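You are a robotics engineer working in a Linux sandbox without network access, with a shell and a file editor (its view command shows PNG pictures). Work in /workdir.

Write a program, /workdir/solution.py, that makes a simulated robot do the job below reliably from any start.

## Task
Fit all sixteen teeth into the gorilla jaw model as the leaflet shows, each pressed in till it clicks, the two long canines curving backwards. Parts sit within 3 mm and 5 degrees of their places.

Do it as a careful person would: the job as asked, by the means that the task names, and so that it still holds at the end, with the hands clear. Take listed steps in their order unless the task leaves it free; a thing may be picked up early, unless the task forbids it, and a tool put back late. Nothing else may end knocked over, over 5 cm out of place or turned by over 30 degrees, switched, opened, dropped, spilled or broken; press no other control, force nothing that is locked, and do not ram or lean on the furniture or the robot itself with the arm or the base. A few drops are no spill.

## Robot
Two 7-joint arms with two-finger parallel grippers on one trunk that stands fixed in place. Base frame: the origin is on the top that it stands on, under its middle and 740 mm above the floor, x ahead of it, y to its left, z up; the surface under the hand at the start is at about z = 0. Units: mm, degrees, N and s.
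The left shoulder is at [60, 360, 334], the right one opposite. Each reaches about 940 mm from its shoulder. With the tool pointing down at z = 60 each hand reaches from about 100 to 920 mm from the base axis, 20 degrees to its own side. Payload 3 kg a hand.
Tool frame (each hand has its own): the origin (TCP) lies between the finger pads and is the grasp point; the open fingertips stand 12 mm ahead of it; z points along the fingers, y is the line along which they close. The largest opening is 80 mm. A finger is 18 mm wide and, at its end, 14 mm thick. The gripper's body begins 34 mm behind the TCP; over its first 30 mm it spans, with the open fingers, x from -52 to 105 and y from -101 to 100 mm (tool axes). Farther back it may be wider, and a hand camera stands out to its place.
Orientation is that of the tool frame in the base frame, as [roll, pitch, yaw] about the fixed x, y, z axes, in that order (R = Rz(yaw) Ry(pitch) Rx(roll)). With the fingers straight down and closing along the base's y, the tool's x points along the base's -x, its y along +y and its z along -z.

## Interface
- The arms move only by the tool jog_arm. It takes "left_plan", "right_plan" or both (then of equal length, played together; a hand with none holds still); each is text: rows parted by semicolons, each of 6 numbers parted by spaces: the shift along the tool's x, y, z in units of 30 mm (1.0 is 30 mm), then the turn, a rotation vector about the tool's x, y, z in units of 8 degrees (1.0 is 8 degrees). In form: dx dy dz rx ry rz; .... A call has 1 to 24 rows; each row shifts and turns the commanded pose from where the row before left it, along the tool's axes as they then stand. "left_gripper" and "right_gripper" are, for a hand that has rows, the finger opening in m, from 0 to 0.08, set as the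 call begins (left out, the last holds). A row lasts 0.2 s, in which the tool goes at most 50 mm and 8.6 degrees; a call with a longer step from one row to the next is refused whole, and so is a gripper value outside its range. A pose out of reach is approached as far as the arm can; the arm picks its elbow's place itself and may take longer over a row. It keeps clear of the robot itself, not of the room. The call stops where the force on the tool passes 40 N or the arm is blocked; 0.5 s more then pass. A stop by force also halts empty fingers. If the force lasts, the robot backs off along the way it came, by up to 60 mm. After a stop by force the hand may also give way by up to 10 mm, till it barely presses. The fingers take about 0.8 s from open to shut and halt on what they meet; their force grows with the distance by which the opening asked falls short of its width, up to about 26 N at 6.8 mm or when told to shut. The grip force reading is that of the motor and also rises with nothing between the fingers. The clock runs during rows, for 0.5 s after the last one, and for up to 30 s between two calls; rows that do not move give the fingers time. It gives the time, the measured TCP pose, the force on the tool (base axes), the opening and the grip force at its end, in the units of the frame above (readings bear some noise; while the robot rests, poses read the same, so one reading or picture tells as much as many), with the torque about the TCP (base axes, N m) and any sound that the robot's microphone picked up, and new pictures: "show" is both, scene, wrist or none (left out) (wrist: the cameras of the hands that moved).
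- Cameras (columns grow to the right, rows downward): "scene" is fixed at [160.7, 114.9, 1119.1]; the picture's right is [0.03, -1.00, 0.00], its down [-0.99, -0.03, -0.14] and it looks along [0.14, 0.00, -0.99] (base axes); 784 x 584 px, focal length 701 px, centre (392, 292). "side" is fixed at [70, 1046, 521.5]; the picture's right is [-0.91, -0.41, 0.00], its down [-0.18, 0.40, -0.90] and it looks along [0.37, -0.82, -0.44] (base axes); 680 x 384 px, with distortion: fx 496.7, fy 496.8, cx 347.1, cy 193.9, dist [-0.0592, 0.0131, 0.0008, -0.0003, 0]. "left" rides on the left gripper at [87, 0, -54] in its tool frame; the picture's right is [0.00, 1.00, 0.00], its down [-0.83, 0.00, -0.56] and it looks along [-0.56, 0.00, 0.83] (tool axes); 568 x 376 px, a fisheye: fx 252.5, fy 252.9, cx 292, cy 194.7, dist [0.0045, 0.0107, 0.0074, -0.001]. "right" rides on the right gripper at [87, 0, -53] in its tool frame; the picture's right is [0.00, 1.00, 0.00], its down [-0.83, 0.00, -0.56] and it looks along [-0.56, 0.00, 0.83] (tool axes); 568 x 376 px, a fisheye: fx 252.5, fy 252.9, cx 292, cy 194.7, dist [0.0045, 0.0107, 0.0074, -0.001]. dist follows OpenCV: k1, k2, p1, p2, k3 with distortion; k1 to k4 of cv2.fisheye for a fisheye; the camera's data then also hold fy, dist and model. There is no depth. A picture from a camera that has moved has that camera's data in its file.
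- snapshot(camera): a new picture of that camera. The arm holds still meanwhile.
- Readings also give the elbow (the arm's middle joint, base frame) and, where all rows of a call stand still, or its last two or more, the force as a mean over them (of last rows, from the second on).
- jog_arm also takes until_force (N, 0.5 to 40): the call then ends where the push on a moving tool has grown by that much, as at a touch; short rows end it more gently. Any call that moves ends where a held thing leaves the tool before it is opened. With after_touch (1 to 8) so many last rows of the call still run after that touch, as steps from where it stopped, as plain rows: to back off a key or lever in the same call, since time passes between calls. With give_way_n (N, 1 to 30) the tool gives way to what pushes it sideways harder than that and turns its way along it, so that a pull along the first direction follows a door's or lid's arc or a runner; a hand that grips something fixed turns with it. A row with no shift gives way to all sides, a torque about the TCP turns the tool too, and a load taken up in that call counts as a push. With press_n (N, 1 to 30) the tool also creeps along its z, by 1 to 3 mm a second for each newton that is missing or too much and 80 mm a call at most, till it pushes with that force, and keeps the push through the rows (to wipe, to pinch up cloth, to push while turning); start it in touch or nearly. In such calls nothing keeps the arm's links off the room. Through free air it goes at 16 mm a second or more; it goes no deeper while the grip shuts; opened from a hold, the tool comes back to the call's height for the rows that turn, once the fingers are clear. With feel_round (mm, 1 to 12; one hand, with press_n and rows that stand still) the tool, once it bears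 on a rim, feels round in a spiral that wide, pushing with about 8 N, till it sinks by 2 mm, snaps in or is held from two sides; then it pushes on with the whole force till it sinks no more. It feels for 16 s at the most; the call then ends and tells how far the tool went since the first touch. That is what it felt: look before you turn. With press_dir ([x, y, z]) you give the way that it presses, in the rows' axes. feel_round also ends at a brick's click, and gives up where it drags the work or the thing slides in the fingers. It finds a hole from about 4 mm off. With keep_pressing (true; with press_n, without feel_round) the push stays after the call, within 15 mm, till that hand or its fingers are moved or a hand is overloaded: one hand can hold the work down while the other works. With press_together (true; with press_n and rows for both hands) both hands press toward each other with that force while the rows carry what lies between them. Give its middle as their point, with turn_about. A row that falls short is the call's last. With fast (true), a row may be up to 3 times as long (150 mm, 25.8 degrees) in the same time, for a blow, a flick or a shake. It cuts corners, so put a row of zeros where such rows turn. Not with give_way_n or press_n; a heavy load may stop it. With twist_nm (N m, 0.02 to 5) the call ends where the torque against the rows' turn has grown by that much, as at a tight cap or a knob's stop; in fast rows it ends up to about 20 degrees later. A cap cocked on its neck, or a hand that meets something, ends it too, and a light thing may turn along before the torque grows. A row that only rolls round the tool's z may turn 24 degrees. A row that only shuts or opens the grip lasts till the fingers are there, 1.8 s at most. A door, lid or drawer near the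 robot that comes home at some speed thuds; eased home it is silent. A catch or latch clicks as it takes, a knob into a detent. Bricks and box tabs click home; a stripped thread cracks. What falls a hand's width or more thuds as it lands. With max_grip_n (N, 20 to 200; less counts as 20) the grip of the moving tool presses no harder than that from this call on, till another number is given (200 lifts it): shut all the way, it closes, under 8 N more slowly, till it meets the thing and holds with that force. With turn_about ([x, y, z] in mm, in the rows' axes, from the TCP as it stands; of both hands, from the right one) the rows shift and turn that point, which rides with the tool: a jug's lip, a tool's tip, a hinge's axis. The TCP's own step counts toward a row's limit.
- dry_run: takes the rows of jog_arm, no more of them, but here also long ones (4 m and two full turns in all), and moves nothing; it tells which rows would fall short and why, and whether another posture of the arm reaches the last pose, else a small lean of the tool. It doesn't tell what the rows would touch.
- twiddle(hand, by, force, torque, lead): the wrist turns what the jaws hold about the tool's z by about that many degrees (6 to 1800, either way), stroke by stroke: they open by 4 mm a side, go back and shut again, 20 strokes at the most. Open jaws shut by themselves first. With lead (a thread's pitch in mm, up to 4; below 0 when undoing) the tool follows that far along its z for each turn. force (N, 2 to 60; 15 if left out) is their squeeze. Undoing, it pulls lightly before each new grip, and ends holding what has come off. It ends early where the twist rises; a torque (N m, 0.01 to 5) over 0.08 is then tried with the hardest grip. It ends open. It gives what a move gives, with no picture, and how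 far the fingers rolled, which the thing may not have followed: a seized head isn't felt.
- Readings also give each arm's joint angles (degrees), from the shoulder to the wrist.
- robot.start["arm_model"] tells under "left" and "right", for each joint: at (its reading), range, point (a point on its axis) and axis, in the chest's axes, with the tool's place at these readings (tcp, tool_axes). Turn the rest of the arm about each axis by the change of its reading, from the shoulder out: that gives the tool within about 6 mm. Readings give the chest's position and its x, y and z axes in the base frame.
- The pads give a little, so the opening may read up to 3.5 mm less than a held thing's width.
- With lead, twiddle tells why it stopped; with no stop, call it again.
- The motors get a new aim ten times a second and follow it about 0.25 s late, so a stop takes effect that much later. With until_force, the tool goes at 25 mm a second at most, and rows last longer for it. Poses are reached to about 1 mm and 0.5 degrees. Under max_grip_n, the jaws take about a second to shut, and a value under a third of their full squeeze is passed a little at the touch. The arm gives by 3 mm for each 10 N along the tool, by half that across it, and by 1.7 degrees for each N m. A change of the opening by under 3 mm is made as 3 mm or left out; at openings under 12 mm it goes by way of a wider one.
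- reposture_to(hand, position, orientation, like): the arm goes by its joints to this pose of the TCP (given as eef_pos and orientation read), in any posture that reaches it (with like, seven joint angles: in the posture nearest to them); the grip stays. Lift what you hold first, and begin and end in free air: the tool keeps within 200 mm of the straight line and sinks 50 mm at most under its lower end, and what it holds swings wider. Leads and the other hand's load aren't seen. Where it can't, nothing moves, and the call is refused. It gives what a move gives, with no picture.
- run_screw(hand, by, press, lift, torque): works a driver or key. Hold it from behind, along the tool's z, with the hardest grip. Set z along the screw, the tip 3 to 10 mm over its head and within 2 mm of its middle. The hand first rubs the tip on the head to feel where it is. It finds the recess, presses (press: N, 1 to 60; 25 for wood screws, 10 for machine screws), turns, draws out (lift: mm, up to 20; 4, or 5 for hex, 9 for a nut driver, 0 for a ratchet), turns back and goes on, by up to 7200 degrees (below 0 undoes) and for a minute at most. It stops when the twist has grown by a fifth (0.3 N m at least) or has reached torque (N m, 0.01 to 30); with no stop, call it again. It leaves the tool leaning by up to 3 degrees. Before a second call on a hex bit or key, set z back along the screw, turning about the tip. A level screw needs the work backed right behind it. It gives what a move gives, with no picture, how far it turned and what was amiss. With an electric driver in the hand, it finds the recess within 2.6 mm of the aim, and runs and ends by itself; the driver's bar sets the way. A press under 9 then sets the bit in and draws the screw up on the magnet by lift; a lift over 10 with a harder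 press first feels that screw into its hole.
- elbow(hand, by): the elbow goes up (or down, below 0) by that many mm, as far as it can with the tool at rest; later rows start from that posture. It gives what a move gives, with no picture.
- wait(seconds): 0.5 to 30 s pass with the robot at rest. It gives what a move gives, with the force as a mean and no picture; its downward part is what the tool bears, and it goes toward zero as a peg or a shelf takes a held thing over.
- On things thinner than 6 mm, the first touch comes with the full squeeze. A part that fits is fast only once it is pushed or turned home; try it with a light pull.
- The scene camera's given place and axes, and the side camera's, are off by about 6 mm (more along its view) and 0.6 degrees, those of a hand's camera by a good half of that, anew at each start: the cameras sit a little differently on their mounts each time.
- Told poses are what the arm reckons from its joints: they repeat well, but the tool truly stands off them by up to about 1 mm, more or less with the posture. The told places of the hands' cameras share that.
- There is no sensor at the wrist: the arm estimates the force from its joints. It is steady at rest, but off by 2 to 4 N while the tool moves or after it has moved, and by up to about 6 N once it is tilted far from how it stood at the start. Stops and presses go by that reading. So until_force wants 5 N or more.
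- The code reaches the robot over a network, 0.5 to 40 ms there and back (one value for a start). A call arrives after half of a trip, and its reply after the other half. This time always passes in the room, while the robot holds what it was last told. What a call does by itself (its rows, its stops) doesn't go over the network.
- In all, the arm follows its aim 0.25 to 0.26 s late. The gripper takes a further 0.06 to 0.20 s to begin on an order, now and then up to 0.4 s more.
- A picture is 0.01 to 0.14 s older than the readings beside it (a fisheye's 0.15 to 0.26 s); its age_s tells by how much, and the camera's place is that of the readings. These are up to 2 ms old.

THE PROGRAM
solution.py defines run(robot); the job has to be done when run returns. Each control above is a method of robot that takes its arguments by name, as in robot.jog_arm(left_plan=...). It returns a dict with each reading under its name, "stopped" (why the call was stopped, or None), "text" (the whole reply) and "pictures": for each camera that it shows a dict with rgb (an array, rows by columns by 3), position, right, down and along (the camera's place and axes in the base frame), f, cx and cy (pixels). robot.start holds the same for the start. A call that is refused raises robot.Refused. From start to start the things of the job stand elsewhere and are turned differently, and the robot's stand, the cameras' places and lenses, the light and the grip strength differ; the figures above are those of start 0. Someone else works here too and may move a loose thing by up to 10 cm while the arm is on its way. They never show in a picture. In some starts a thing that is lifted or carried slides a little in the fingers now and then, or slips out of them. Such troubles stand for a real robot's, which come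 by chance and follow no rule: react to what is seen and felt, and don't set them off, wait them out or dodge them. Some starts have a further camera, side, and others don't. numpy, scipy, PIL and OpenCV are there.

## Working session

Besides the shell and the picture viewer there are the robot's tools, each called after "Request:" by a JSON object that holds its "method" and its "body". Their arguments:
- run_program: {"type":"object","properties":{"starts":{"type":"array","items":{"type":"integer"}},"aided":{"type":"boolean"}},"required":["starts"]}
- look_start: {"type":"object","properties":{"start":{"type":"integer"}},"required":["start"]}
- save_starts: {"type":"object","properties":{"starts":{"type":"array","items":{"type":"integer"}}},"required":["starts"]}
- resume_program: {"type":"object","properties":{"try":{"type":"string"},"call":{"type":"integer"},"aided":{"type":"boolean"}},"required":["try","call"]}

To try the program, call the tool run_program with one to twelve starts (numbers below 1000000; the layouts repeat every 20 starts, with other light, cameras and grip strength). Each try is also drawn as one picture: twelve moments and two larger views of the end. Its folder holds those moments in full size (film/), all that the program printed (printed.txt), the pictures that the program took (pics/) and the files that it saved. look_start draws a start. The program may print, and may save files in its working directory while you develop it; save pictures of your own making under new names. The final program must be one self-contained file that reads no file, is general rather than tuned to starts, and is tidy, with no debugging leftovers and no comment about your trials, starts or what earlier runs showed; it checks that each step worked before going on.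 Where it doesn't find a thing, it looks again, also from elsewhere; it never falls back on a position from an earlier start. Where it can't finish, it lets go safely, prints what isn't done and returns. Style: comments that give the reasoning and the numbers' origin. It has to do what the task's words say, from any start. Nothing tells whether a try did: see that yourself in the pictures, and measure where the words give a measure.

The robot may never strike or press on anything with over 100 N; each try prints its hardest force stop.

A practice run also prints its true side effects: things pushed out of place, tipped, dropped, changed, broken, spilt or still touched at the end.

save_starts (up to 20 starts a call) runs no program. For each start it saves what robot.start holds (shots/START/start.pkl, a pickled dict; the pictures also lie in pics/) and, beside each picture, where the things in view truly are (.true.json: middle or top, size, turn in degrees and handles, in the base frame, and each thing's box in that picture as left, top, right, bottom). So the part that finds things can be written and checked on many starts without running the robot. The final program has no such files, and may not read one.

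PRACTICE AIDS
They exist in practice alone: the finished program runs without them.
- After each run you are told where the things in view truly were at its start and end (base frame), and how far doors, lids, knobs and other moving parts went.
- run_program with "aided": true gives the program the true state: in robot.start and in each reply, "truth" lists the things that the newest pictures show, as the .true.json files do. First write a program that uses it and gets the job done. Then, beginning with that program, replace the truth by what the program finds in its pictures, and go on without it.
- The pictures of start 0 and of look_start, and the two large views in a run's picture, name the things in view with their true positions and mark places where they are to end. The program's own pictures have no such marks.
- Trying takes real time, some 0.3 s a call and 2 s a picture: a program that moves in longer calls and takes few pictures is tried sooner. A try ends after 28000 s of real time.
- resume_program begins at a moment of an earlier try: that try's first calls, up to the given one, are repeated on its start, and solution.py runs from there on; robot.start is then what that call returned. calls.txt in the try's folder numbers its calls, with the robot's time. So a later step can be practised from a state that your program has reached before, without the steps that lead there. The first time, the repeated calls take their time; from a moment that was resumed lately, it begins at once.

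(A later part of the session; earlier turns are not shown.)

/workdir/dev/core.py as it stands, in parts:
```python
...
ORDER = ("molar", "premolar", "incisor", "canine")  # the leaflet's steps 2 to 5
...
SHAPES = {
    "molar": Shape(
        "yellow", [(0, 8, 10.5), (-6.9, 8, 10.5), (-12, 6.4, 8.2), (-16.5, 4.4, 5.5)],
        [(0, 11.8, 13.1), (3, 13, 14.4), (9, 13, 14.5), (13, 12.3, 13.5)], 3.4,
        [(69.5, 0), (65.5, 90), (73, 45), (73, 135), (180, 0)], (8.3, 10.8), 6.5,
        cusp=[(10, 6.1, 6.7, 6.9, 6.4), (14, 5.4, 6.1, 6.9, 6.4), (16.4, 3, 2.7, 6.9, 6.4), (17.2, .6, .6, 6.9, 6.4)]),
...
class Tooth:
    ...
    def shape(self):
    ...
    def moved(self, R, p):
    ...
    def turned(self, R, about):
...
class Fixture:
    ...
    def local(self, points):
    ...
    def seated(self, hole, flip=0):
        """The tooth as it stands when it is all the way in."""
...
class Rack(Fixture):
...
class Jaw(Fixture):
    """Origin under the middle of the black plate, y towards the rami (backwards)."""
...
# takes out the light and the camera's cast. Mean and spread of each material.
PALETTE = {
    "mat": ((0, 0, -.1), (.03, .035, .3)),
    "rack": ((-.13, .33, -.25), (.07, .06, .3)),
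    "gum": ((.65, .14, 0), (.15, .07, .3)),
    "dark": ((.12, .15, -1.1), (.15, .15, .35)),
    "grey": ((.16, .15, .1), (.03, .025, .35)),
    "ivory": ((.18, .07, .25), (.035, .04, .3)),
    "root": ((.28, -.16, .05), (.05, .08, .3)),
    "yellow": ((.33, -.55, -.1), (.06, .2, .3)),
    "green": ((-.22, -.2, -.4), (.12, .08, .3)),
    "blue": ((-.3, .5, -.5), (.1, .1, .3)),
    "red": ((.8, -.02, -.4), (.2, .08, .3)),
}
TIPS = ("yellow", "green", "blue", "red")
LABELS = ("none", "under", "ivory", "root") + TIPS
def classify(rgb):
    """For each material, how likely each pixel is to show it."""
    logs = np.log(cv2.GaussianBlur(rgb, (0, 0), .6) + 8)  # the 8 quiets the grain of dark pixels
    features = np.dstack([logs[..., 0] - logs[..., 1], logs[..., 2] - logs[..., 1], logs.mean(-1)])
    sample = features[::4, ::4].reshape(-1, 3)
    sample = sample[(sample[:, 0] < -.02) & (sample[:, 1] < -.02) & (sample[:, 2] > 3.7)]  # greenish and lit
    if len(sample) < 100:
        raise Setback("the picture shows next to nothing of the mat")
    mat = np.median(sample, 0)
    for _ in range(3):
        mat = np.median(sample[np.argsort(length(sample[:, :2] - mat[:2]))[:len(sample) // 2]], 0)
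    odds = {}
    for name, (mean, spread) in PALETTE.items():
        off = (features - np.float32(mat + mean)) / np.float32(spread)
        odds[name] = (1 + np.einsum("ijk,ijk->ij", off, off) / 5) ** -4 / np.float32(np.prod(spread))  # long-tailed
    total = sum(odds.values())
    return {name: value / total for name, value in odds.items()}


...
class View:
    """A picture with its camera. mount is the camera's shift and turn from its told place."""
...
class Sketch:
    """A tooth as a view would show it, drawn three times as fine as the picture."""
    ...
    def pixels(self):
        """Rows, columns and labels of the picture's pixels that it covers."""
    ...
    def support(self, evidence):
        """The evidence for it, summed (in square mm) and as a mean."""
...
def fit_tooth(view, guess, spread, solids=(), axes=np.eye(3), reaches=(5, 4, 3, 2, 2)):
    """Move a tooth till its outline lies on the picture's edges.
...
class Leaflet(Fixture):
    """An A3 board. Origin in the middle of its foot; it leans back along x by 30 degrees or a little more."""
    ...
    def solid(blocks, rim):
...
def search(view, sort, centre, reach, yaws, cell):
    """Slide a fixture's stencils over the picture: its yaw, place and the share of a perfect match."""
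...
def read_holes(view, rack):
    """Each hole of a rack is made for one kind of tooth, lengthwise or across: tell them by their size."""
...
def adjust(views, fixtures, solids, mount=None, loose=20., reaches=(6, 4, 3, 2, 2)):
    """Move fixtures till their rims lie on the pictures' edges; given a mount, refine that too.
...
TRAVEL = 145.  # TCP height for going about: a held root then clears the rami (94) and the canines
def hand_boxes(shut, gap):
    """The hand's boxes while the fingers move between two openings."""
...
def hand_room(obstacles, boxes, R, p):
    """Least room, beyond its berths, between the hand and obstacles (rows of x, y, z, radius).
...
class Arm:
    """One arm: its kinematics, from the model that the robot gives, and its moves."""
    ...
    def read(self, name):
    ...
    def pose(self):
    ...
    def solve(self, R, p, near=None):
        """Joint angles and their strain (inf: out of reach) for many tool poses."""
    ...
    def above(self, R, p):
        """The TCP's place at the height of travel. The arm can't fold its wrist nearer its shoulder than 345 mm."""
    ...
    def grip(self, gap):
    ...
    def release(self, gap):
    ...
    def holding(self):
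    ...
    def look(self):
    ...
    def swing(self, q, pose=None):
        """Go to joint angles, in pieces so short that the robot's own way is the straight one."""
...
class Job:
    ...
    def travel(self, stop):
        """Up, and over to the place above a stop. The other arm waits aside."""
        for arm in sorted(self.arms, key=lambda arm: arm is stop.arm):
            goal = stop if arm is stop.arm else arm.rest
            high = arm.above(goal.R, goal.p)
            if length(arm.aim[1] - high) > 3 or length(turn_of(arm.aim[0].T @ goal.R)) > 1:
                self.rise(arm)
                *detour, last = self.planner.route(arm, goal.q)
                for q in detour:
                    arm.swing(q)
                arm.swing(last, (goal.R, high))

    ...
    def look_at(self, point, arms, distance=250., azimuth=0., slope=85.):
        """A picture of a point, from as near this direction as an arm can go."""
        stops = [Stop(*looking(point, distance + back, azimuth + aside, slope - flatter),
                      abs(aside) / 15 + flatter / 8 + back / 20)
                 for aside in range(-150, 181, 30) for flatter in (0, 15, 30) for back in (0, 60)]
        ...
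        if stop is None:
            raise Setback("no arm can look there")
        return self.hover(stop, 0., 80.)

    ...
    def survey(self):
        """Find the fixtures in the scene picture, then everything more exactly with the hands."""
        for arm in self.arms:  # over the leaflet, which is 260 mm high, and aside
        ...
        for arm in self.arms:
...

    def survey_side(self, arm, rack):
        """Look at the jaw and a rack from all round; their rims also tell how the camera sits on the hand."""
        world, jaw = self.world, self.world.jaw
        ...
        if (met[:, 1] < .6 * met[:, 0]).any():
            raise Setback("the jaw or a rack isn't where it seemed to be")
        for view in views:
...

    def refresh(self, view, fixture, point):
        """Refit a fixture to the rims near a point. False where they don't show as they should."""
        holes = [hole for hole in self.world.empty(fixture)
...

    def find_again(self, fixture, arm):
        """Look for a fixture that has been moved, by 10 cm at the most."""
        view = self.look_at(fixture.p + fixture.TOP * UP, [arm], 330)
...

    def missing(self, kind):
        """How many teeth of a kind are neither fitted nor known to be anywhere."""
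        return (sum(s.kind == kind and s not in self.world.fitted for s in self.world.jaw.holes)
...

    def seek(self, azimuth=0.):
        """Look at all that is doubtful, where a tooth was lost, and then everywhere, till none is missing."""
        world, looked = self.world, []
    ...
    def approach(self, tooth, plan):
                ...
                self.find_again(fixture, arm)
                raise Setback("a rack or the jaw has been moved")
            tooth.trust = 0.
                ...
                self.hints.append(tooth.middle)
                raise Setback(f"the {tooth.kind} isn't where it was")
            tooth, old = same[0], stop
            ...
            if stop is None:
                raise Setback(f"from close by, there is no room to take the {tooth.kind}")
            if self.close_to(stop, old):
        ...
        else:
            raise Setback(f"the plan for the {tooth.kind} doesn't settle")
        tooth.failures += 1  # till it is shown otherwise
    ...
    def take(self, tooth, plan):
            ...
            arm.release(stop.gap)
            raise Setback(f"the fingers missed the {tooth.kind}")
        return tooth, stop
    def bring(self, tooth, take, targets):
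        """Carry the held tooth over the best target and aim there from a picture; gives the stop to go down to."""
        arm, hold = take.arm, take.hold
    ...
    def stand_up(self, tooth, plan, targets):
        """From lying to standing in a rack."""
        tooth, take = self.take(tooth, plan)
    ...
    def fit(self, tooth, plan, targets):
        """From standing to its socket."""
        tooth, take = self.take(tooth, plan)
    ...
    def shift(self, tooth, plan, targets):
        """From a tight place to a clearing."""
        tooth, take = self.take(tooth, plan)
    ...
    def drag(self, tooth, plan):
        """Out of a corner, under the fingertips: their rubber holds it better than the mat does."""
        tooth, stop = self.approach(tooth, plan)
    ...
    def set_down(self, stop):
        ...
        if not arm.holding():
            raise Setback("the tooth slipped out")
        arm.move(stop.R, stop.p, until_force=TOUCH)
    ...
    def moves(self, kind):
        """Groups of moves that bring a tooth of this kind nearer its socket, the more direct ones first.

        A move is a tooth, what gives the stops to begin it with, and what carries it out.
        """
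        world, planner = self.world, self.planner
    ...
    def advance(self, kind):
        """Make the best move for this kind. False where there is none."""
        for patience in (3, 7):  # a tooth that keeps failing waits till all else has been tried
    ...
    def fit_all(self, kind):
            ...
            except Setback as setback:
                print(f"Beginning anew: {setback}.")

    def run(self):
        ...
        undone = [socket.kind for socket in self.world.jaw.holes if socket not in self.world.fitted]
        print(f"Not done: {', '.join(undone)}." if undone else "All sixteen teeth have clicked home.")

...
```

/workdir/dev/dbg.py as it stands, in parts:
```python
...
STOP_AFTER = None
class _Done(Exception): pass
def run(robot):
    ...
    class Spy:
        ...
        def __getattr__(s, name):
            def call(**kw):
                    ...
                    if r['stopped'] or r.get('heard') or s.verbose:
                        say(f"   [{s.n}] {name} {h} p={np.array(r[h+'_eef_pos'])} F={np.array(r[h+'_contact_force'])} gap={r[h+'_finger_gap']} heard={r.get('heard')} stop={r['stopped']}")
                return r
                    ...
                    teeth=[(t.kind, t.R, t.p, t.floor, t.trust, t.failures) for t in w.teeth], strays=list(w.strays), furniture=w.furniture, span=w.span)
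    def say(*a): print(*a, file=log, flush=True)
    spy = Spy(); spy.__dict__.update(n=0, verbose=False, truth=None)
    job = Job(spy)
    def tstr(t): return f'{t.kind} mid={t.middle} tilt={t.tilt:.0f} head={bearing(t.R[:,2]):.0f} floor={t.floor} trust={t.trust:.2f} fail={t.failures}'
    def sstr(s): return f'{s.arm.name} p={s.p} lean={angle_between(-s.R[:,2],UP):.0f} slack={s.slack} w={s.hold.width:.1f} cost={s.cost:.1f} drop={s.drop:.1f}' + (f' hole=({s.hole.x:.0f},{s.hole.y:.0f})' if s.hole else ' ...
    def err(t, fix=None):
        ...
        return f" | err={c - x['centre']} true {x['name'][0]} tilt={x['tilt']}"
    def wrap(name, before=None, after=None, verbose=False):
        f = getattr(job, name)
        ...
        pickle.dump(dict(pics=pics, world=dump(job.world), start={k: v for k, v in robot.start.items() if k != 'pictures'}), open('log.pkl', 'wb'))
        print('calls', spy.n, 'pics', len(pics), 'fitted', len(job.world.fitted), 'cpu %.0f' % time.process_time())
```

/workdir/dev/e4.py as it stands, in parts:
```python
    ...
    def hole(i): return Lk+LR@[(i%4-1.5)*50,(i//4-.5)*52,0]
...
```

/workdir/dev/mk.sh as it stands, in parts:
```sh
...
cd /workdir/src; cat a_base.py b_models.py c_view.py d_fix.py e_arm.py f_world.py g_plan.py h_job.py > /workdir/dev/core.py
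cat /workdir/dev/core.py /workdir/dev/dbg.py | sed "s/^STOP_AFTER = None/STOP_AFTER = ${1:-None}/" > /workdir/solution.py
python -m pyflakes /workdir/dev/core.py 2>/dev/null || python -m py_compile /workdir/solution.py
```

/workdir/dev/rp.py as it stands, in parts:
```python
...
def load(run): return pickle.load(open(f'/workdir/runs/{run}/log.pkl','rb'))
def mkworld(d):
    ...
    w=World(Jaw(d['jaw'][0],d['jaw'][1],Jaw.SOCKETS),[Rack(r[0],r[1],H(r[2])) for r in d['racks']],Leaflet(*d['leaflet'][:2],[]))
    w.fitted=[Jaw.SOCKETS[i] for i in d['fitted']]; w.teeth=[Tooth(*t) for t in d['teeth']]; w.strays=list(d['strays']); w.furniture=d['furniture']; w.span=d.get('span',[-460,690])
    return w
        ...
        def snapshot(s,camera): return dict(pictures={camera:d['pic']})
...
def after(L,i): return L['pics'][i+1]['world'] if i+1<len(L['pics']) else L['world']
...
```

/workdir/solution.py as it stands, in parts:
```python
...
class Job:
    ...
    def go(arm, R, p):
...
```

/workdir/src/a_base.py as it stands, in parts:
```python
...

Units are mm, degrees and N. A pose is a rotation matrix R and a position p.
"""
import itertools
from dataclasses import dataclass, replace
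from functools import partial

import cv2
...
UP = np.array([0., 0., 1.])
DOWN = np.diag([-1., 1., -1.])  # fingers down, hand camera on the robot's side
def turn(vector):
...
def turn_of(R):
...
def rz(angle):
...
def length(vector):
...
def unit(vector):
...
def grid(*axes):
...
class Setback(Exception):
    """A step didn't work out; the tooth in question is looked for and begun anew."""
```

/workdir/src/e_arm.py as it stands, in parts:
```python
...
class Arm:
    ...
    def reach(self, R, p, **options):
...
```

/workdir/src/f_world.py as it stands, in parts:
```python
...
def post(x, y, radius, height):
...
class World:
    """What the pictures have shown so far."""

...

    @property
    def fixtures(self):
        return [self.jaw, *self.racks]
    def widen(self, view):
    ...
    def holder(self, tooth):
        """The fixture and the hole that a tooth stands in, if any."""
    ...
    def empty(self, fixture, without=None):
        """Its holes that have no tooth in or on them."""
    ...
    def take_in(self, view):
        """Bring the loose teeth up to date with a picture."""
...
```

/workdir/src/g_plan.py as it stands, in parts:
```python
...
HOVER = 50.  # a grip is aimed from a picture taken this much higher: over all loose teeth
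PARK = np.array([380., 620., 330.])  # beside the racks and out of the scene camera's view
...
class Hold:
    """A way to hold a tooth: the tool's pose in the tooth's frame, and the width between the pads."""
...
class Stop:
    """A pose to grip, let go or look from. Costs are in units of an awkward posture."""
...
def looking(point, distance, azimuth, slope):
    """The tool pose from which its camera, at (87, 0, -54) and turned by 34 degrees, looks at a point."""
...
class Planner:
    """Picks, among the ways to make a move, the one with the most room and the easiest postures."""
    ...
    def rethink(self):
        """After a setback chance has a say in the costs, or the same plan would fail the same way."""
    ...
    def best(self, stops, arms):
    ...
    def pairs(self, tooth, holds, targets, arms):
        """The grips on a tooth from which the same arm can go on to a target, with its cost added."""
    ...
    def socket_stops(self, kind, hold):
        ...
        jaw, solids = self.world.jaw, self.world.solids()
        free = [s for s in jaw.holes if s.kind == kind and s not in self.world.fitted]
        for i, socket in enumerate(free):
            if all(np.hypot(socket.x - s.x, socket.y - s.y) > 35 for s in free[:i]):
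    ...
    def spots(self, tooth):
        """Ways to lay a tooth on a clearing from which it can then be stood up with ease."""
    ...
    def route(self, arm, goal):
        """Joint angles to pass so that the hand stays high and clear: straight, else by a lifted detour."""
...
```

```bash
cd /workdir && cat > src/h_job.py <<'E'
# ---------------------------------------------------------------- the job

TOUCH = 10.  # N; the force reading is off by up to 6 N with nothing touched


def find_held(view, guess, R, p, gap):
    """The tooth in a hand at this pose, for it may have slid or turned between the pads."""
    # The crown's sides are too dark to be told from the pads beside them.
    side = np.array([[-60, gap / 2 - 2, -40], [60, 60, 60]])
    view = copy(view)
    view.hand = [(R, p, np.array([side, side[::-1] * (1, -1, 1) + (120, 0, 100) * np.array([[-1], [1]])]))]
    ray = unit(guess.middle - view.p)
    axes = np.c_[ray, R[:, 1], np.cross(ray, R[:, 1])]

    def rated(start, spread):
        tooth, met = fit_tooth(view, start, spread, axes=axes, reaches=(8, 6, 4, 3, 2))
        return met * Sketch(view, tooth).support(view.evidence)[1], tooth

    # Along the camera's ray a picture tells less than the grip does, so long as nothing has slid.
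    score, tooth = rated(guess, (.2, 1, 2, 3, 1, 2))
    if score > .5:
        return tooth
    starts = [guess.turned(turn(roll * guess.R[:, 2]), guess.p).turned(turn(pitch * R[:, 1]), guess.middle)
              .moved(np.eye(3), R @ (x, 0, z)) for x, z, pitch, roll in itertools.product(
                  range(-12, 13, 4), range(-8, 17, 4), range(-45, 46, 15), (0, -40, 40))]
    starts = sorted(starts, key=lambda start: -Sketch(view, start).support(view.evidence)[0])[:8]
    score, tooth = max([(1.25 * score, tooth)] + [rated(start, (2, 1, 2, 3, 8, 3)) for start in starts],
                       key=lambda pair: pair[0])
    if score < .2:
        raise Setback(f"the {guess.kind} doesn't show in the hand")
    return tooth


class Job:
    def __init__(self, robot):
        self.robot, readings = robot, dict(robot.start)
        self.arms = [Arm(robot, name, readings) for name in ("left", "right")]
        self.world = self.planner = None
        self.lost = dict.fromkeys(ORDER, 0)  # teeth that even a search of the whole table didn't turn up
        self.hints = []  # where a tooth was last seen before it went missing

    # ------------------------------------------------------------ going about

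    @staticmethod
    def rise(arm):
        R, p = arm.aim
        high = arm.above(R, p)
        if length((high - p)[:2]) > 1 and p[2] < TRAVEL - HOVER:  # straight out of its place first
            arm.reach(R, p + HOVER * UP)
        if p[2] < TRAVEL - 1:
            arm.reach(R, high)

    def travel(self, stop):
        """Up, and over to the place above a stop. The other arm waits aside."""
        for arm in sorted(self.arms, key=lambda arm: arm is stop.arm):
            goal = stop if arm is stop.arm else arm.rest
            high = arm.above(goal.R, goal.p)
            if length(arm.aim[1] - high) > 3 or length(turn_of(arm.aim[0].T @ goal.R)) > 1:
                self.rise(arm)
                *detour, last = self.planner.route(arm, goal.q)
                for q in detour:
                    arm.swing(q)
                arm.swing(last, (goal.R, high))

    def hover(self, stop, height):
        """Come to at least this height over a stop and take a picture. Empty fingers open wide, out of the view."""
        self.travel(stop)
        gap = None if stop.arm.load else 80.
        boxes = hand_boxes(0, gap or stop.gap)
        obstacles, p = self.world.obstacles(stop.tooth), stop.p + height * UP
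        while p[2] < TRAVEL and hand_room(obstacles, boxes, stop.R, p) < 5:
            p = p + 10 * UP
        stop.arm.reach(stop.R, p, gap=gap, rest=3)  # the rest is for the picture, which is up to 0.26 s old
        return stop.arm.look()

    def look_at(self, point, arms, distance=250., azimuth=0., slope=85.):
        """A picture of a point, from as near this direction as an arm can go."""
        stops = [Stop(*looking(point, distance + back, azimuth + aside, slope - flatter),
                      abs(aside) / 15 + flatter / 8 + back / 20)
                 for aside in range(-150, 181, 30) for flatter in (0, 15, 30) for back in (0, 60)]
        stop = self.planner.best([stop for stop in stops if stop.p[2] >= TRAVEL], arms)
        if stop is None:
            raise Setback("no arm can look there")
        return self.hover(stop, 0.)

    # ------------------------------------------------------------ seeing

    def survey(self):
        """Find the fixtures in the scene picture, then everything more exactly with the hands."""
        for arm in self.arms:  # over the leaflet, which is 260 mm high, and aside
            arm.reach(arm.aim[0], np.r_[arm.aim[1][:2], 380.])
        for arm in self.arms:
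            p = PARK * (1, arm.side, 1)
            arm.swing(arm.solve(DOWN[None], p[None])[0][0], (DOWN, p))
        scene = View(self.robot.snapshot(camera="scene")["pictures"]["scene"])
        jaw = Jaw(*search(scene, Jaw, (400, 0), (280, 450), range(0, 360, 3), 4)[:2], Jaw.SOCKETS)
        racks = [Rack(*search(scene, Rack, (400, jaw.p[1] + arm.side * 330), (280, 260), range(0, 180, 3), 4)[:2], [])
                 for arm in self.arms]
        leaflet = Leaflet(*search(scene, Leaflet, (580, 0), (160, 450), range(-20, 21, 2), 5)[:2], [])
        self.world = world = World(jaw, racks, leaflet)
        world.widen(scene)
        if "side" in self.robot.start["pictures"]:
            x, y, z = self.robot.start["pictures"]["side"]["position"]
            world.furniture = np.vstack([world.furniture, post(x, y, 50, z + 40)])
        self.planner = Planner(world, self.arms)
        for arm, rack in zip(self.arms, racks):
            self.survey_side(arm, rack)

    def survey_side(self, arm, rack):
        """Look at the jaw and a rack from all round; their rims also tell how the camera sits on the hand."""
        world, jaw = self.world, self.world.jaw
        views = [self.look_at(jaw.p + 50 * UP, [arm], 230, azimuth * arm.side, slope)
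                 for azimuth, slope in ((0, 70), (-70, 60), (60, 80))]
        before = jaw.p
        jaw.yaw, jaw.p, _ = search(views[0], Jaw, jaw.p, (36, 36), jaw.yaw + np.arange(-4, 5), 1.5)
        arm.mount = adjust(views, [(jaw, jaw.holes)], world.solids, arm.mount)[0]
        if arm is self.arms[0]:  # the scene camera errs alike for all that it shows
            for fixture in (world.leaflet, *world.racks):
                fixture.p = fixture.p + (jaw.p - before) * (1, 1, 0)
        views.append(self.look_at(rack.p, [arm], 290))
        rack.yaw, rack.p, _ = search(views[-1], Rack, rack.p, (36, 36), rack.yaw + np.arange(-4, 5), 1.5)
        adjust(views[-1:], [(rack, [])], world.solids)
        rack.holes = read_holes(views[-1], rack)
        # From over its corners, for a rack hides the teeth that lie against it.
        views += [self.look_at(rack.p + (x, y * arm.side, 0), [arm], 270)
                  for x, y in ((90, -130), (-70, -130), (-70, 130), (90, 130))]
        arm.mount, met = adjust(views, [(jaw, jaw.holes), (rack, rack.holes)], world.solids, arm.mount, 3., (3, 2, 2))
        if (met[:, 1] < .6 * met[:, 0]).any():
            raise Setback("the jaw or a rack isn't where it seemed to be")
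        for view in views:
            world.take_in(view)

    def refresh(self, view, fixture, point):
        """Refit a fixture to the rims near a point. False where they don't show as they should."""
        holes = [hole for hole in self.world.empty(fixture)
                 if length(fixture.local(point)[:2] - (hole.x, hole.y)) < 80]
        before = fixture.yaw, fixture.p
        (seen, met), = adjust([view], [(fixture, holes)], self.world.solids, loose=2., reaches=(5, 4, 3, 2))[1]
        if seen < 8 or met < .55 * seen:
            fixture.yaw, fixture.p = before
        return met >= .55 * seen

    def find_again(self, fixture, arm):
        """Look for a fixture that has been moved, by 10 cm at the most."""
        view = self.look_at(fixture.p + fixture.TOP * UP, [arm], 330)
        fixture.yaw, fixture.p, _ = search(view, type(fixture), fixture.p, (130, 130),
                                           fixture.yaw + np.arange(-40, 41, 2), 2)
        adjust([view], [(fixture, self.world.empty(fixture))], self.world.solids)
        self.world.take_in(view)

    def missing(self, kind):
        """How many teeth of a kind are neither fitted nor known to be anywhere."""
        return len(self.world.open_sockets(kind)) - sum(t.kind == kind and t.trust > .3 for t in self.world.teeth)

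    def seek(self, azimuth=0.):
        """Look at all that is doubtful, where a tooth was lost, and then everywhere, till none is missing."""
        world, looked = self.world, []
        everywhere = list(grid([260, 420, 570], np.arange(-600, 601, 200), [0]))
        while any(self.missing(kind) > self.lost[kind] for kind in ORDER):
            doubtful = [t.middle for t in world.teeth if t.trust <= .3] + [s[:3] for s in world.strays]
            here = (self.hints or [world.jaw.p])[-1]
            points = [(p, 200.) for p in sorted(doubtful, key=lambda p: length(p - here))] + [
                (p, 300.) for p in self.hints[::-1] + sorted(everywhere, key=lambda p: length(p - here))]
            points = [(p, d) for p, d in points if all(length((p - q)[:2]) > 30 or d < e for q, e in looked)]
            if not points:
                break
            looked.append(points[0])
            with suppress(Setback):  # a place that can't be looked at is left out
                world.take_in(self.look_at(points[0][0], self.arms, points[0][1], azimuth))
        self.hints, self.lost = [], {kind: max(self.missing(kind), 0) for kind in ORDER}

    def inspect(self):
        """See from above that every tooth that clicked is in its socket; if not, that socket is open again."""
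        world, jaw = self.world, self.world.jaw
        view = self.look_at(jaw.p + jaw.TOP * UP, self.arms, 230)
        if not self.refresh(view, jaw, jaw.p):
            self.find_again(jaw, self.arms[0])
            raise Setback("the jaw has been moved")
        for socket in list(world.fitted):
            rows, columns, labels = Sketch(view, jaw.seated(socket)).pixels()
            if view.shows["ivory"][rows, columns][labels == LABELS.index("ivory")].mean() < .25:
                world.fitted.remove(socket)

    # ------------------------------------------------------------ taking and bringing

    @staticmethod
    def close_to(stop, old):
        return (stop.arm is old.arm and length((stop.p - old.p)[:2]) < 15
                and length(turn_of(stop.R.T @ old.R)) < 20)

    def approach(self, stop, plan):
        """Bring a hand over a tooth. plan gives the possible stops for it, and is asked again after a close look."""
        world = self.world
        for _ in range(3):
            arm, tooth, old = stop.arm, stop.tooth, stop
            view, fixture = self.hover(stop, HOVER), world.holder(tooth)[0]
            if fixture and not self.refresh(view, fixture, tooth.p):
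                self.find_again(fixture, arm)
                raise Setback("a rack or the jaw has been moved")
            tooth.trust = 0.
            world.take_in(view)
            same = [t for t in world.teeth if length(t.middle - tooth.middle) < 20 and t.trust > .4]
            if not same or same[0].kind != tooth.kind:
                self.hints.append(tooth.middle)
                raise Setback(f"the {tooth.kind} isn't where it was")
            stop = min(plan(same[0]), key=self.planner.effort, default=None)
            if stop is None:
                raise Setback(f"from close by, there is no room to take the {tooth.kind}")
            if self.close_to(stop, old):
                arm.reach(stop.R, np.r_[stop.p[:2], arm.aim[1][2]], gap=stop.gap, rest=4)
                return stop
        raise Setback(f"the plan for the {tooth.kind} doesn't settle")

    def take(self, stop):
        arm, tooth = stop.arm, stop.tooth
        arm.reach(stop.R, stop.p, until_force=TOUCH)
        width = arm.grip(0)
        self.world.teeth.remove(tooth)
        self.hints.append(tooth.middle)
        arm.load = stop
        if not min(2 * tooth.shape.half.min(), stop.hold.width) - 5 < width < stop.hold.width + 3:
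            arm.release(stop.gap)
            self.world.teeth.append(replace(tooth, trust=0.))
            raise Setback(f"the fingers missed the {tooth.kind}")

    def bring(self, take, targets):
        """Carry the held tooth over the best target and aim there from a picture; gives the stop to go down to."""
        arm, kind = take.arm, take.tooth.kind
        stop = self.planner.best(list(targets(take.hold)), [arm])
        for _ in range(4):
            if stop is None:
                raise Setback(f"the {kind} can't be brought anywhere as it is held")
            # With its tip 25 mm over the rim, the root doesn't hide the hole from the camera.
            view, old = self.hover(stop, 25 + SHAPES[kind].depth - stop.drop), stop
            if not arm.holding():
                raise Setback(f"the {kind} slipped out")
            R, p = arm.pose()
            held = find_held(view, arm.load.hold.tooth(kind, R, p), R, p, arm.read("finger_gap"))
            hold = Hold(held.R.T @ R, (p - held.p) @ held.R, take.hold.width)
            arm.load, view.hand[-1] = replace(take, hold=hold), held.solid(.5)
            aimed = self.refresh(view, stop.fixture, stop.tooth.p)
            if not aimed:
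                self.find_again(stop.fixture, arm)
            stop = self.planner.best(list(targets(hold)), [arm])
            if aimed and stop and self.close_to(stop, old):
                return stop
        raise Setback(f"the aim for the {kind} doesn't settle")

    @staticmethod
    def enter(stop, short):
        """Lower a root into its hole, to this much short of the stop.

        Where the tip meets the rim, it is tried nearer the camera and farther from it:
        that is the way in which a picture errs most. A tip finds its hole from 2.4 mm off.
        """
        arm, along = stop.arm, unit(stop.R[:, 0] * (1, 1, 0))
        rim = stop.p[2] - stop.drop + stop.tooth.shape.depth  # the TCP's height at which the tip is level with it
        for aside in (0, 3, -3, 6, -6):
            p = stop.p + aside * along
            arm.reach(stop.R, np.r_[p[:2], max(arm.aim[1][2], rim + 5)])
            arm.move(stop.R, p + short * UP, until_force=TOUCH)
            if not arm.holding():
                break
            if arm.pose()[1][2] < rim - 5:
                return
            arm.reach(stop.R, np.r_[p[:2], max(arm.aim[1][2], rim) + 5])
        raise Setback(f"the {stop.tooth.kind}'s root didn't find the hole")

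    def leave(self, stop):
        """Let go of the tooth at a stop. It is looked at again before it is next taken."""
        failures = stop.arm.load.tooth.failures
        stop.arm.release(stop.gap)
        self.world.teeth.append(replace(stop.tooth, trust=.5, failures=failures))

    def stand_up(self, take, targets):
        """From lying to standing in a rack."""
        self.take(take)
        stop = self.bring(take, targets)
        self.enter(stop, 0.)
        self.leave(stop)

    def fit(self, take, targets):
        """From standing to its socket."""
        self.take(take)
        stop = self.bring(take, targets)
        arm, clicks = stop.arm, stop.arm.clicks
        self.enter(stop, 3.)
        # The arm is a spring of 3 mm for each 10 N, so steps of 2 mm raise the push by 7 N each.
        # A socket takes up to 25 N, and the reading may be 6 N off.
        for _ in range(14):
            if arm.clicks > clicks or arm.read("contact_force")[2] > 32 or not arm.holding():
                break
            arm.shift(-2 * UP, step=1.)
        arm.move(*arm.pose())  # take the push off before the fingers let go
        if arm.clicks == clicks:
            self.leave(stop)
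            raise Setback(f"the {take.tooth.kind} didn't click")
        arm.release(stop.gap)
        self.world.fitted.append(stop.hole)

    def shift(self, take, targets):
        """From a tight place to a clearing."""
        self.take(take)
        stop = self.planner.best(list(targets(take.hold)), [take.arm])
        if stop is None:
            raise Setback(f"no clearing is in reach of the {take.tooth.kind}")
        self.set_down(stop)

    def drag(self, stop):
        """Out of a corner, under the fingertips: their rubber holds it better than the mat does."""
        arm, tooth = stop.arm, stop.tooth
        arm.move(stop.R, stop.p - 3 * UP, until_force=6.)
        arm.shift(stop.way, step=5., press_n=6.)
        arm.aim = arm.pose()
        self.world.teeth.remove(tooth)
        self.world.teeth.append(replace(tooth.moved(np.eye(3), stop.way / 2), trust=0.))  # to be looked at

    def set_down(self, stop):
        arm = stop.arm
        self.travel(stop)
        arm.reach(stop.R, stop.p + HOVER * UP)
        if not arm.holding():
            raise Setback("the tooth slipped out")
        arm.move(stop.R, stop.p, until_force=TOUCH)
        self.leave(stop)

    def let_go(self):
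        """Put back what a hand still holds; or note where it fell."""
        for arm in [arm for arm in self.arms if arm.load]:
            arm.grip(0)  # a stop may have halted the empty fingers
            if arm.holding():
                self.set_down(arm.load)
            else:
                self.hints.append(arm.aim[1] * (1, 1, 0))
                arm.load = None

    # ------------------------------------------------------------ the whole

    def moves(self, kind):
        """Groups of moves that bring a tooth of this kind nearer its socket, the more direct ones first.

        A move is a tooth, what gives the stops to begin it with, and what carries it out from one of them.
        """
        world, planner = self.world, self.planner

        def carry(tooth, finish, holds, targets):
            return tooth, lambda seen: planner.pairs(seen, holds, targets, self.arms), partial(finish, targets=targets)

        teeth = [tooth for tooth in world.teeth if tooth.kind == kind]
        yield [carry(tooth, self.fit, upright_holds, partial(planner.socket_stops, kind))
               for tooth in teeth if tooth.tilt < 30]
        seats = planner.seats(kind)
        yield [carry(tooth, self.stand_up, upright_holds if tooth.tilt < 30 else leaning_holds,
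                     partial(rack_stops, seats)) for tooth in teeth if tooth.tilt < 135]
        yield [(tooth, planner.drags, self.drag) for tooth in teeth if tooth.tilt >= 135]  # on its cusps: it topples
        # A tooth in a tight place is moved to a clearing; failing that, one that is in its way.
        neighbours = [other for other in world.teeth if other not in teeth
                      and any(length(other.middle - tooth.middle) < 60 for tooth in teeth)]
        for group in (teeth, neighbours):
            lying = sorted((tooth for tooth in group if tooth.tilt >= 30), key=lambda tooth: tooth.failures)
            for tooth in lying:
                yield [carry(tooth, self.shift, level_holds, partial(spot_stops, planner.spots(tooth)))]
            yield [(tooth, planner.drags, self.drag) for tooth in lying]

    def advance(self, kind):
        """Make the best move for this kind. False where there is none."""
        for patience in (4, 9):  # a tooth that keeps failing waits till all else has been tried
            for group in self.moves(kind):
                options = [(stop, plan, move) for tooth, plan, move in group
                           if tooth.failures < patience for stop in plan(tooth)]
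                if options:
                    stop, plan, move = min(options, key=lambda option: option[0].cost + option[0].tooth.failures)
                    stop.tooth.failures += 1
                    move(self.approach(stop, plan))
                    self.hints, self.planner.doubt = [], 0
                    return True
        return False

    def fit_all(self, kind):
        searches = 0
        for _ in range(60):
            try:
                self.let_go()
                if not self.world.open_sockets(kind):
                    self.inspect()
                    if not self.world.open_sockets(kind):
                        return
                self.seek(120. * searches)
                if not self.advance(kind):
                    searches += 1
                    if searches == 3:
                        return
                    self.lost[kind] = 0
                    for tooth in self.world.teeth:  # nothing can be done as things seem: look afresh
                        tooth.trust *= tooth.kind != kind
            except Setback as setback:
                print(f"Beginning anew: {setback}.")
                self.planner.rethink()

    def persist(self, step):
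        """Try a step up to three times."""
        for _ in range(3):
            try:
                step()
                return True
            except Setback as setback:
                print(f"Trying again: {setback}.")
        return False

    def run(self):
        if not self.persist(self.survey):
            print("Not done: the jaw and the racks weren't found, so no tooth is fitted.")
            return
        for kind in ORDER:
            self.fit_all(kind)
        self.persist(self.let_go)
        for arm in self.arms:
            self.persist(partial(self.travel, arm.rest))
        undone = [socket.kind for socket in self.world.jaw.holes if socket not in self.world.fitted]
        print(f"Not done: {', '.join(undone)}." if undone else "All sixteen teeth have clicked home.")


def run(robot):
    Job(robot).run()
E
python - <<'E'
def sub(path, old, new):
    s=open(path).read(); assert s.count(old)==1, (path, old[:60], s.count(old)); open(path,'w').write(s.replace(old,new))
sub('/workdir/src/a_base.py','''import itertools
''','''import itertools
from contextlib import suppress
from copy import copy
''')
sub('/workdir/src/f_world.py','''    @property
    def fixtures(self):''','''    def open_sockets(self, kind):
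        return [socket for socket in self.jaw.holes if socket.kind == kind and socket not in self.fitted]

    @property
    def fixtures(self):''')
sub('/workdir/src/g_plan.py','''        free = [s for s in jaw.holes if s.kind == kind and s not in self.world.fitted]
''','''        free = self.world.open_sockets(kind)
''')
sub('/workdir/src/h_job.py','''    side = np.array([[-60, gap / 2 - 2, -40], [60, 60, 60]])
    view = copy(view)
    view.hand = [(R, p, np.array([side, side[::-1] * (1, -1, 1) + (120, 0, 100) * np.array([[-1], [1]])]))]
''','''    side, view = np.array([[[-60, gap / 2 - 2, -40], [60, 60, 60]]]), copy(view)
    view.hand = [(R, p, side), (R @ rz(180), p, side)]
''')
sub('/workdir/src/c_view.py','''PALETTE = {
    "mat": ((0, 0, -.1), (.03, .035, .3)),
    "rack": ((-.13, .33, -.25), (.07, .06, .3)),
    "gum": ((.65, .14, 0), (.15, .07, .3)),
    "dark": ((.12, .15, -1.1), (.15, .15, .35)),
    "grey": ((.16, .15, .1), (.03, .025, .35)),
    "ivory": ((.18, .07, .25), (.035, .04, .3)),
    "root": ((.28, -.16, .05), (.05, .08, .3)),
    "yellow": ((.33, -.55, -.1), (.06, .2, .3)),
    "green": ((-.22, -.2, -.4), (.12, .08, .3)),
    "blue": ((-.3, .5, -.5), (.1, .1, .3)),
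    "red": ((.8, -.02, -.4), (.2, .08, .3)),
}''','''PALETTE = [
    ("mat", (0, 0, -.1), (.03, .035, .3)),
    ("rack", (-.13, .33, -.25), (.07, .06, .3)),
    ("gum", (.65, .14, 0), (.15, .07, .3)),
    ("dark", (.12, .15, -1.1), (.15, .15, .35)),
    ("grey", (.16, .15, .1), (.03, .025, .35)),
    ("ivory", (.18, .07, .25), (.035, .04, .3)),
    ("ivory", (.14, -.04, -.4), (.04, .04, .35)),  # in shade, lit by the mat
    ("root", (.28, -.16, .05), (.05, .08, .3)),
    ("root", (.23, -.22, -.35), (.05, .06, .3)),
    ("yellow", (.33, -.55, -.1), (.06, .2, .3)),
    ("green", (-.22, -.2, -.4), (.12, .08, .3)),
    ("blue", (-.3, .5, -.5), (.1, .1, .3)),
    ("red", (.8, -.02, -.4), (.2, .08, .3)),
]''')
sub('/workdir/src/c_view.py','''    for name, (mean, spread) in PALETTE.items():
        off = (features - np.float32(mat + mean)) / np.float32(spread)
        odds[name] = (1 + np.einsum("ijk,ijk->ij", off, off) / 5) ** -4 / np.float32(np.prod(spread))  # long-tailed
''','''    for name, mean, spread in PALETTE:
        off = (features - np.float32(mat + mean)) / np.float32(spread)
        density = (1 + np.einsum("ijk,ijk->ij", off, off) / 5) ** -4 / np.float32(np.prod(spread))  # long-tailed
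        odds[name] = odds.get(name, 0) + density
''')
# debug wrapper
s=open('/workdir/dev/dbg.py').read()
i=s.index("    def wrap(name"); j=s.index("    st = {}")
s=s[:i]+'''    def wrap(name, before=None, after=None):
        f = getattr(job, name)
        def g(*a, **k):
            if before: before(*a, **k)
            try: r = f(*a, **k)
            except Setback as e:
                if name in ('advance', 'let_go', 'look_at', 'inspect', 'survey'): say('!! SETBACK', name, e)
                raise
            finally:
                if name == 'advance': spy.verbose = False
            if after: after(r, *a, **k)
            return r
        setattr(job, name, g)
    def begin(s, plan):
        import inspect
        m = inspect.currentframe().f_back.f_back.f_locals['move']; n = getattr(getattr(m, 'func', m), '__name__')
        spy.verbose = n == 'drag'; say(f"== {n} {tstr(s.tooth)} t={job.arms[0].readings['time_s']:.0f} cpu={time.process_time():.0f}")
    wrap('approach', begin)
    wrap('advance', after=lambda r, *a: (r or say('!! SETBACK advance no move'), (_ for _ in ()).throw(_Done()) if STOP_AFTER and len(job.world.fitted) >= STOP_AFTER else None))
    wrap('take', after=lambda r, s: say('  took', tstr(s.tooth), sstr(s), 'gap', s.arm.read('finger_gap'), err(s.tooth)))
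    def brought(r, *a): say('  bring', sstr(r)); spy.verbose = True
    wrap('bring', after=brought)
    held0 = find_held
    def held(view, g, R, p, gap):
        pics[-1]['held'] = (g.kind, g.R, g.p); t = held0(view, g, R, p, gap)
        say('  in hand: shift', (t.middle - g.middle) @ R, 'turn', turn_of(t.R @ g.R.T) @ R, 'support %.2f' % Sketch(view, t).support(view.evidence)[1], err(t)); return t
    globals()['find_held'] = held
    wrap('inspect', after=lambda r: say('  inspected', len(job.world.fitted)))
'''+s[j:]
s=s.replace("print('calls', spy.n,","globals()['find_held'] = held0; print('calls', spy.n,")
s=s.replace("    job = Job(spy)\n","    job = Job(spy); said = []\n    def hush(*a):\n        said.append(a); say('PRINT', *a)\n        if len(said) < 7 or not a[0].startswith('Beginning'): print0(*a)\n    globals()['print'] = hush\n").replace("def say(*a): print(*a, file=log","def say(*a): print0(*a, file=log").replace("class _Done","import builtins; print0 = builtins.print\nclass _Done").replace("held0; print('calls'","held0; print0('calls'")
open('/workdir/dev/dbg.py','w').write(s)
E
cat dev/mk.sh; dev/mk.sh; python -m pyflakes dev/core.py 2>/dev/null | head
```

```text
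#!/bin/bash
# mk.sh [stop_after]: build the debug solution
cd /workdir/src; cat a_base.py b_models.py c_view.py d_fix.py e_arm.py f_world.py g_plan.py h_job.py > /workdir/dev/core.py
cat /workdir/dev/core.py /workdir/dev/dbg.py | sed "s/^STOP_AFTER = None/STOP_AFTER = ${1:-None}/" > /workdir/solution.py
python -m pyflakes /workdir/dev/core.py 2>/dev/null || python -m py_compile /workdir/solution.py
```

```bash
cd /workdir && sed -i "s/w.furniture=d\['furniture'\]; //" dev/rp.py && python dev/t1.py | tail -18 | cut -c1-300
```

```text
[319.1 337.1  13.4] 74.76642730285893 [ 1.  -0.   0.3]
  take n=14 room=0 (max -2.5)
  put 29.0 n=24 room=7 (max 1.0) | l: ik 6 high 6 strain 6 link 3 park 3 | r: ik 4 high 4 strain 4 link 3 park 3
  put 29.0 n=24 room=23 (max 1.1) | l: ik 20 high 20 strain 20 link 12 park 12 | r: ik 15 high 15 strain 15 link 14 park 12
  put 29.0 n=24 room=24 (max 1.7) | l: ik 21 high 21 strain 21 link 16 park 16 | r: ik 21 high 21 strain 21 link 21 park 19
  put 29.0 n=24 room=24 (max 2.1) | l: ik 22 high 22 strain 22 link 22 park 22 | r: ik 23 high 23 strain 23 link 23 park 23
[ 743.5 -242.6   13.5] 65.25552806722717 [0.9 0.  0.4]
  take n=14 room=0 (max -34.0)
  put 29.0 n=24 room=22 (max 1.4) | l: ik 19 high 19 strain 19 link 11 park 11 | r: ik 14 high 14 strain 14 link 13 park 11
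  put 29.0 n=24 room=24 (max 1.5) | l: ik 21 high 21 strain 21 link 16 park 16 | r: ik 20 high 20 strain 20 link 20 park 18
  put 29.0 n=24 room=24 (max 2.3) | l: ik 22 high 22 strain 22 link 22 park 22 | r: ik 23 high 23 strain 23 link 23 park 23
  put 29.0 n=8 room=8 (max 1.1) | l: ik 8 high 8 strain 8 link 8 park 8 | r: ik 8 high 8 strain 8 link 8 park 8
[200.  -60.   13.4] 72.87405887825902 [1.  0.  0.3]
  take n=14 room=14 (max 20.0) | l: ik 14 high 14 strain 14 link 14 park 6 | r: ik 0 high 0 strain 0 link 0 park 0
  put 29.1 n=24 room=14 (max 1.0) | l: ik 12 high 12 strain 12 link 6 park 6 | r: ik 8 high 8 strain 8 link 6 park 6
  put 29.1 n=24 room=23 (max 0.6) | l: ik 20 high 20 strain 20 link 12 park 12 | r: ik 15 high 15 strain 15 link 14 park 12
  put 29.1 n=24 room=24 (max 1.4) | l: ik 21 high 21 strain 21 link 18 park 18 | r: ik 21 high 21 strain 21 link 21 park 20
  put 29.1 n=24 room=24 (max 2.0) | l: ik 22 high 22 strain 22 link 22 park 22 | r: ik 23 high 23 strain 23 link 23 park 23
```

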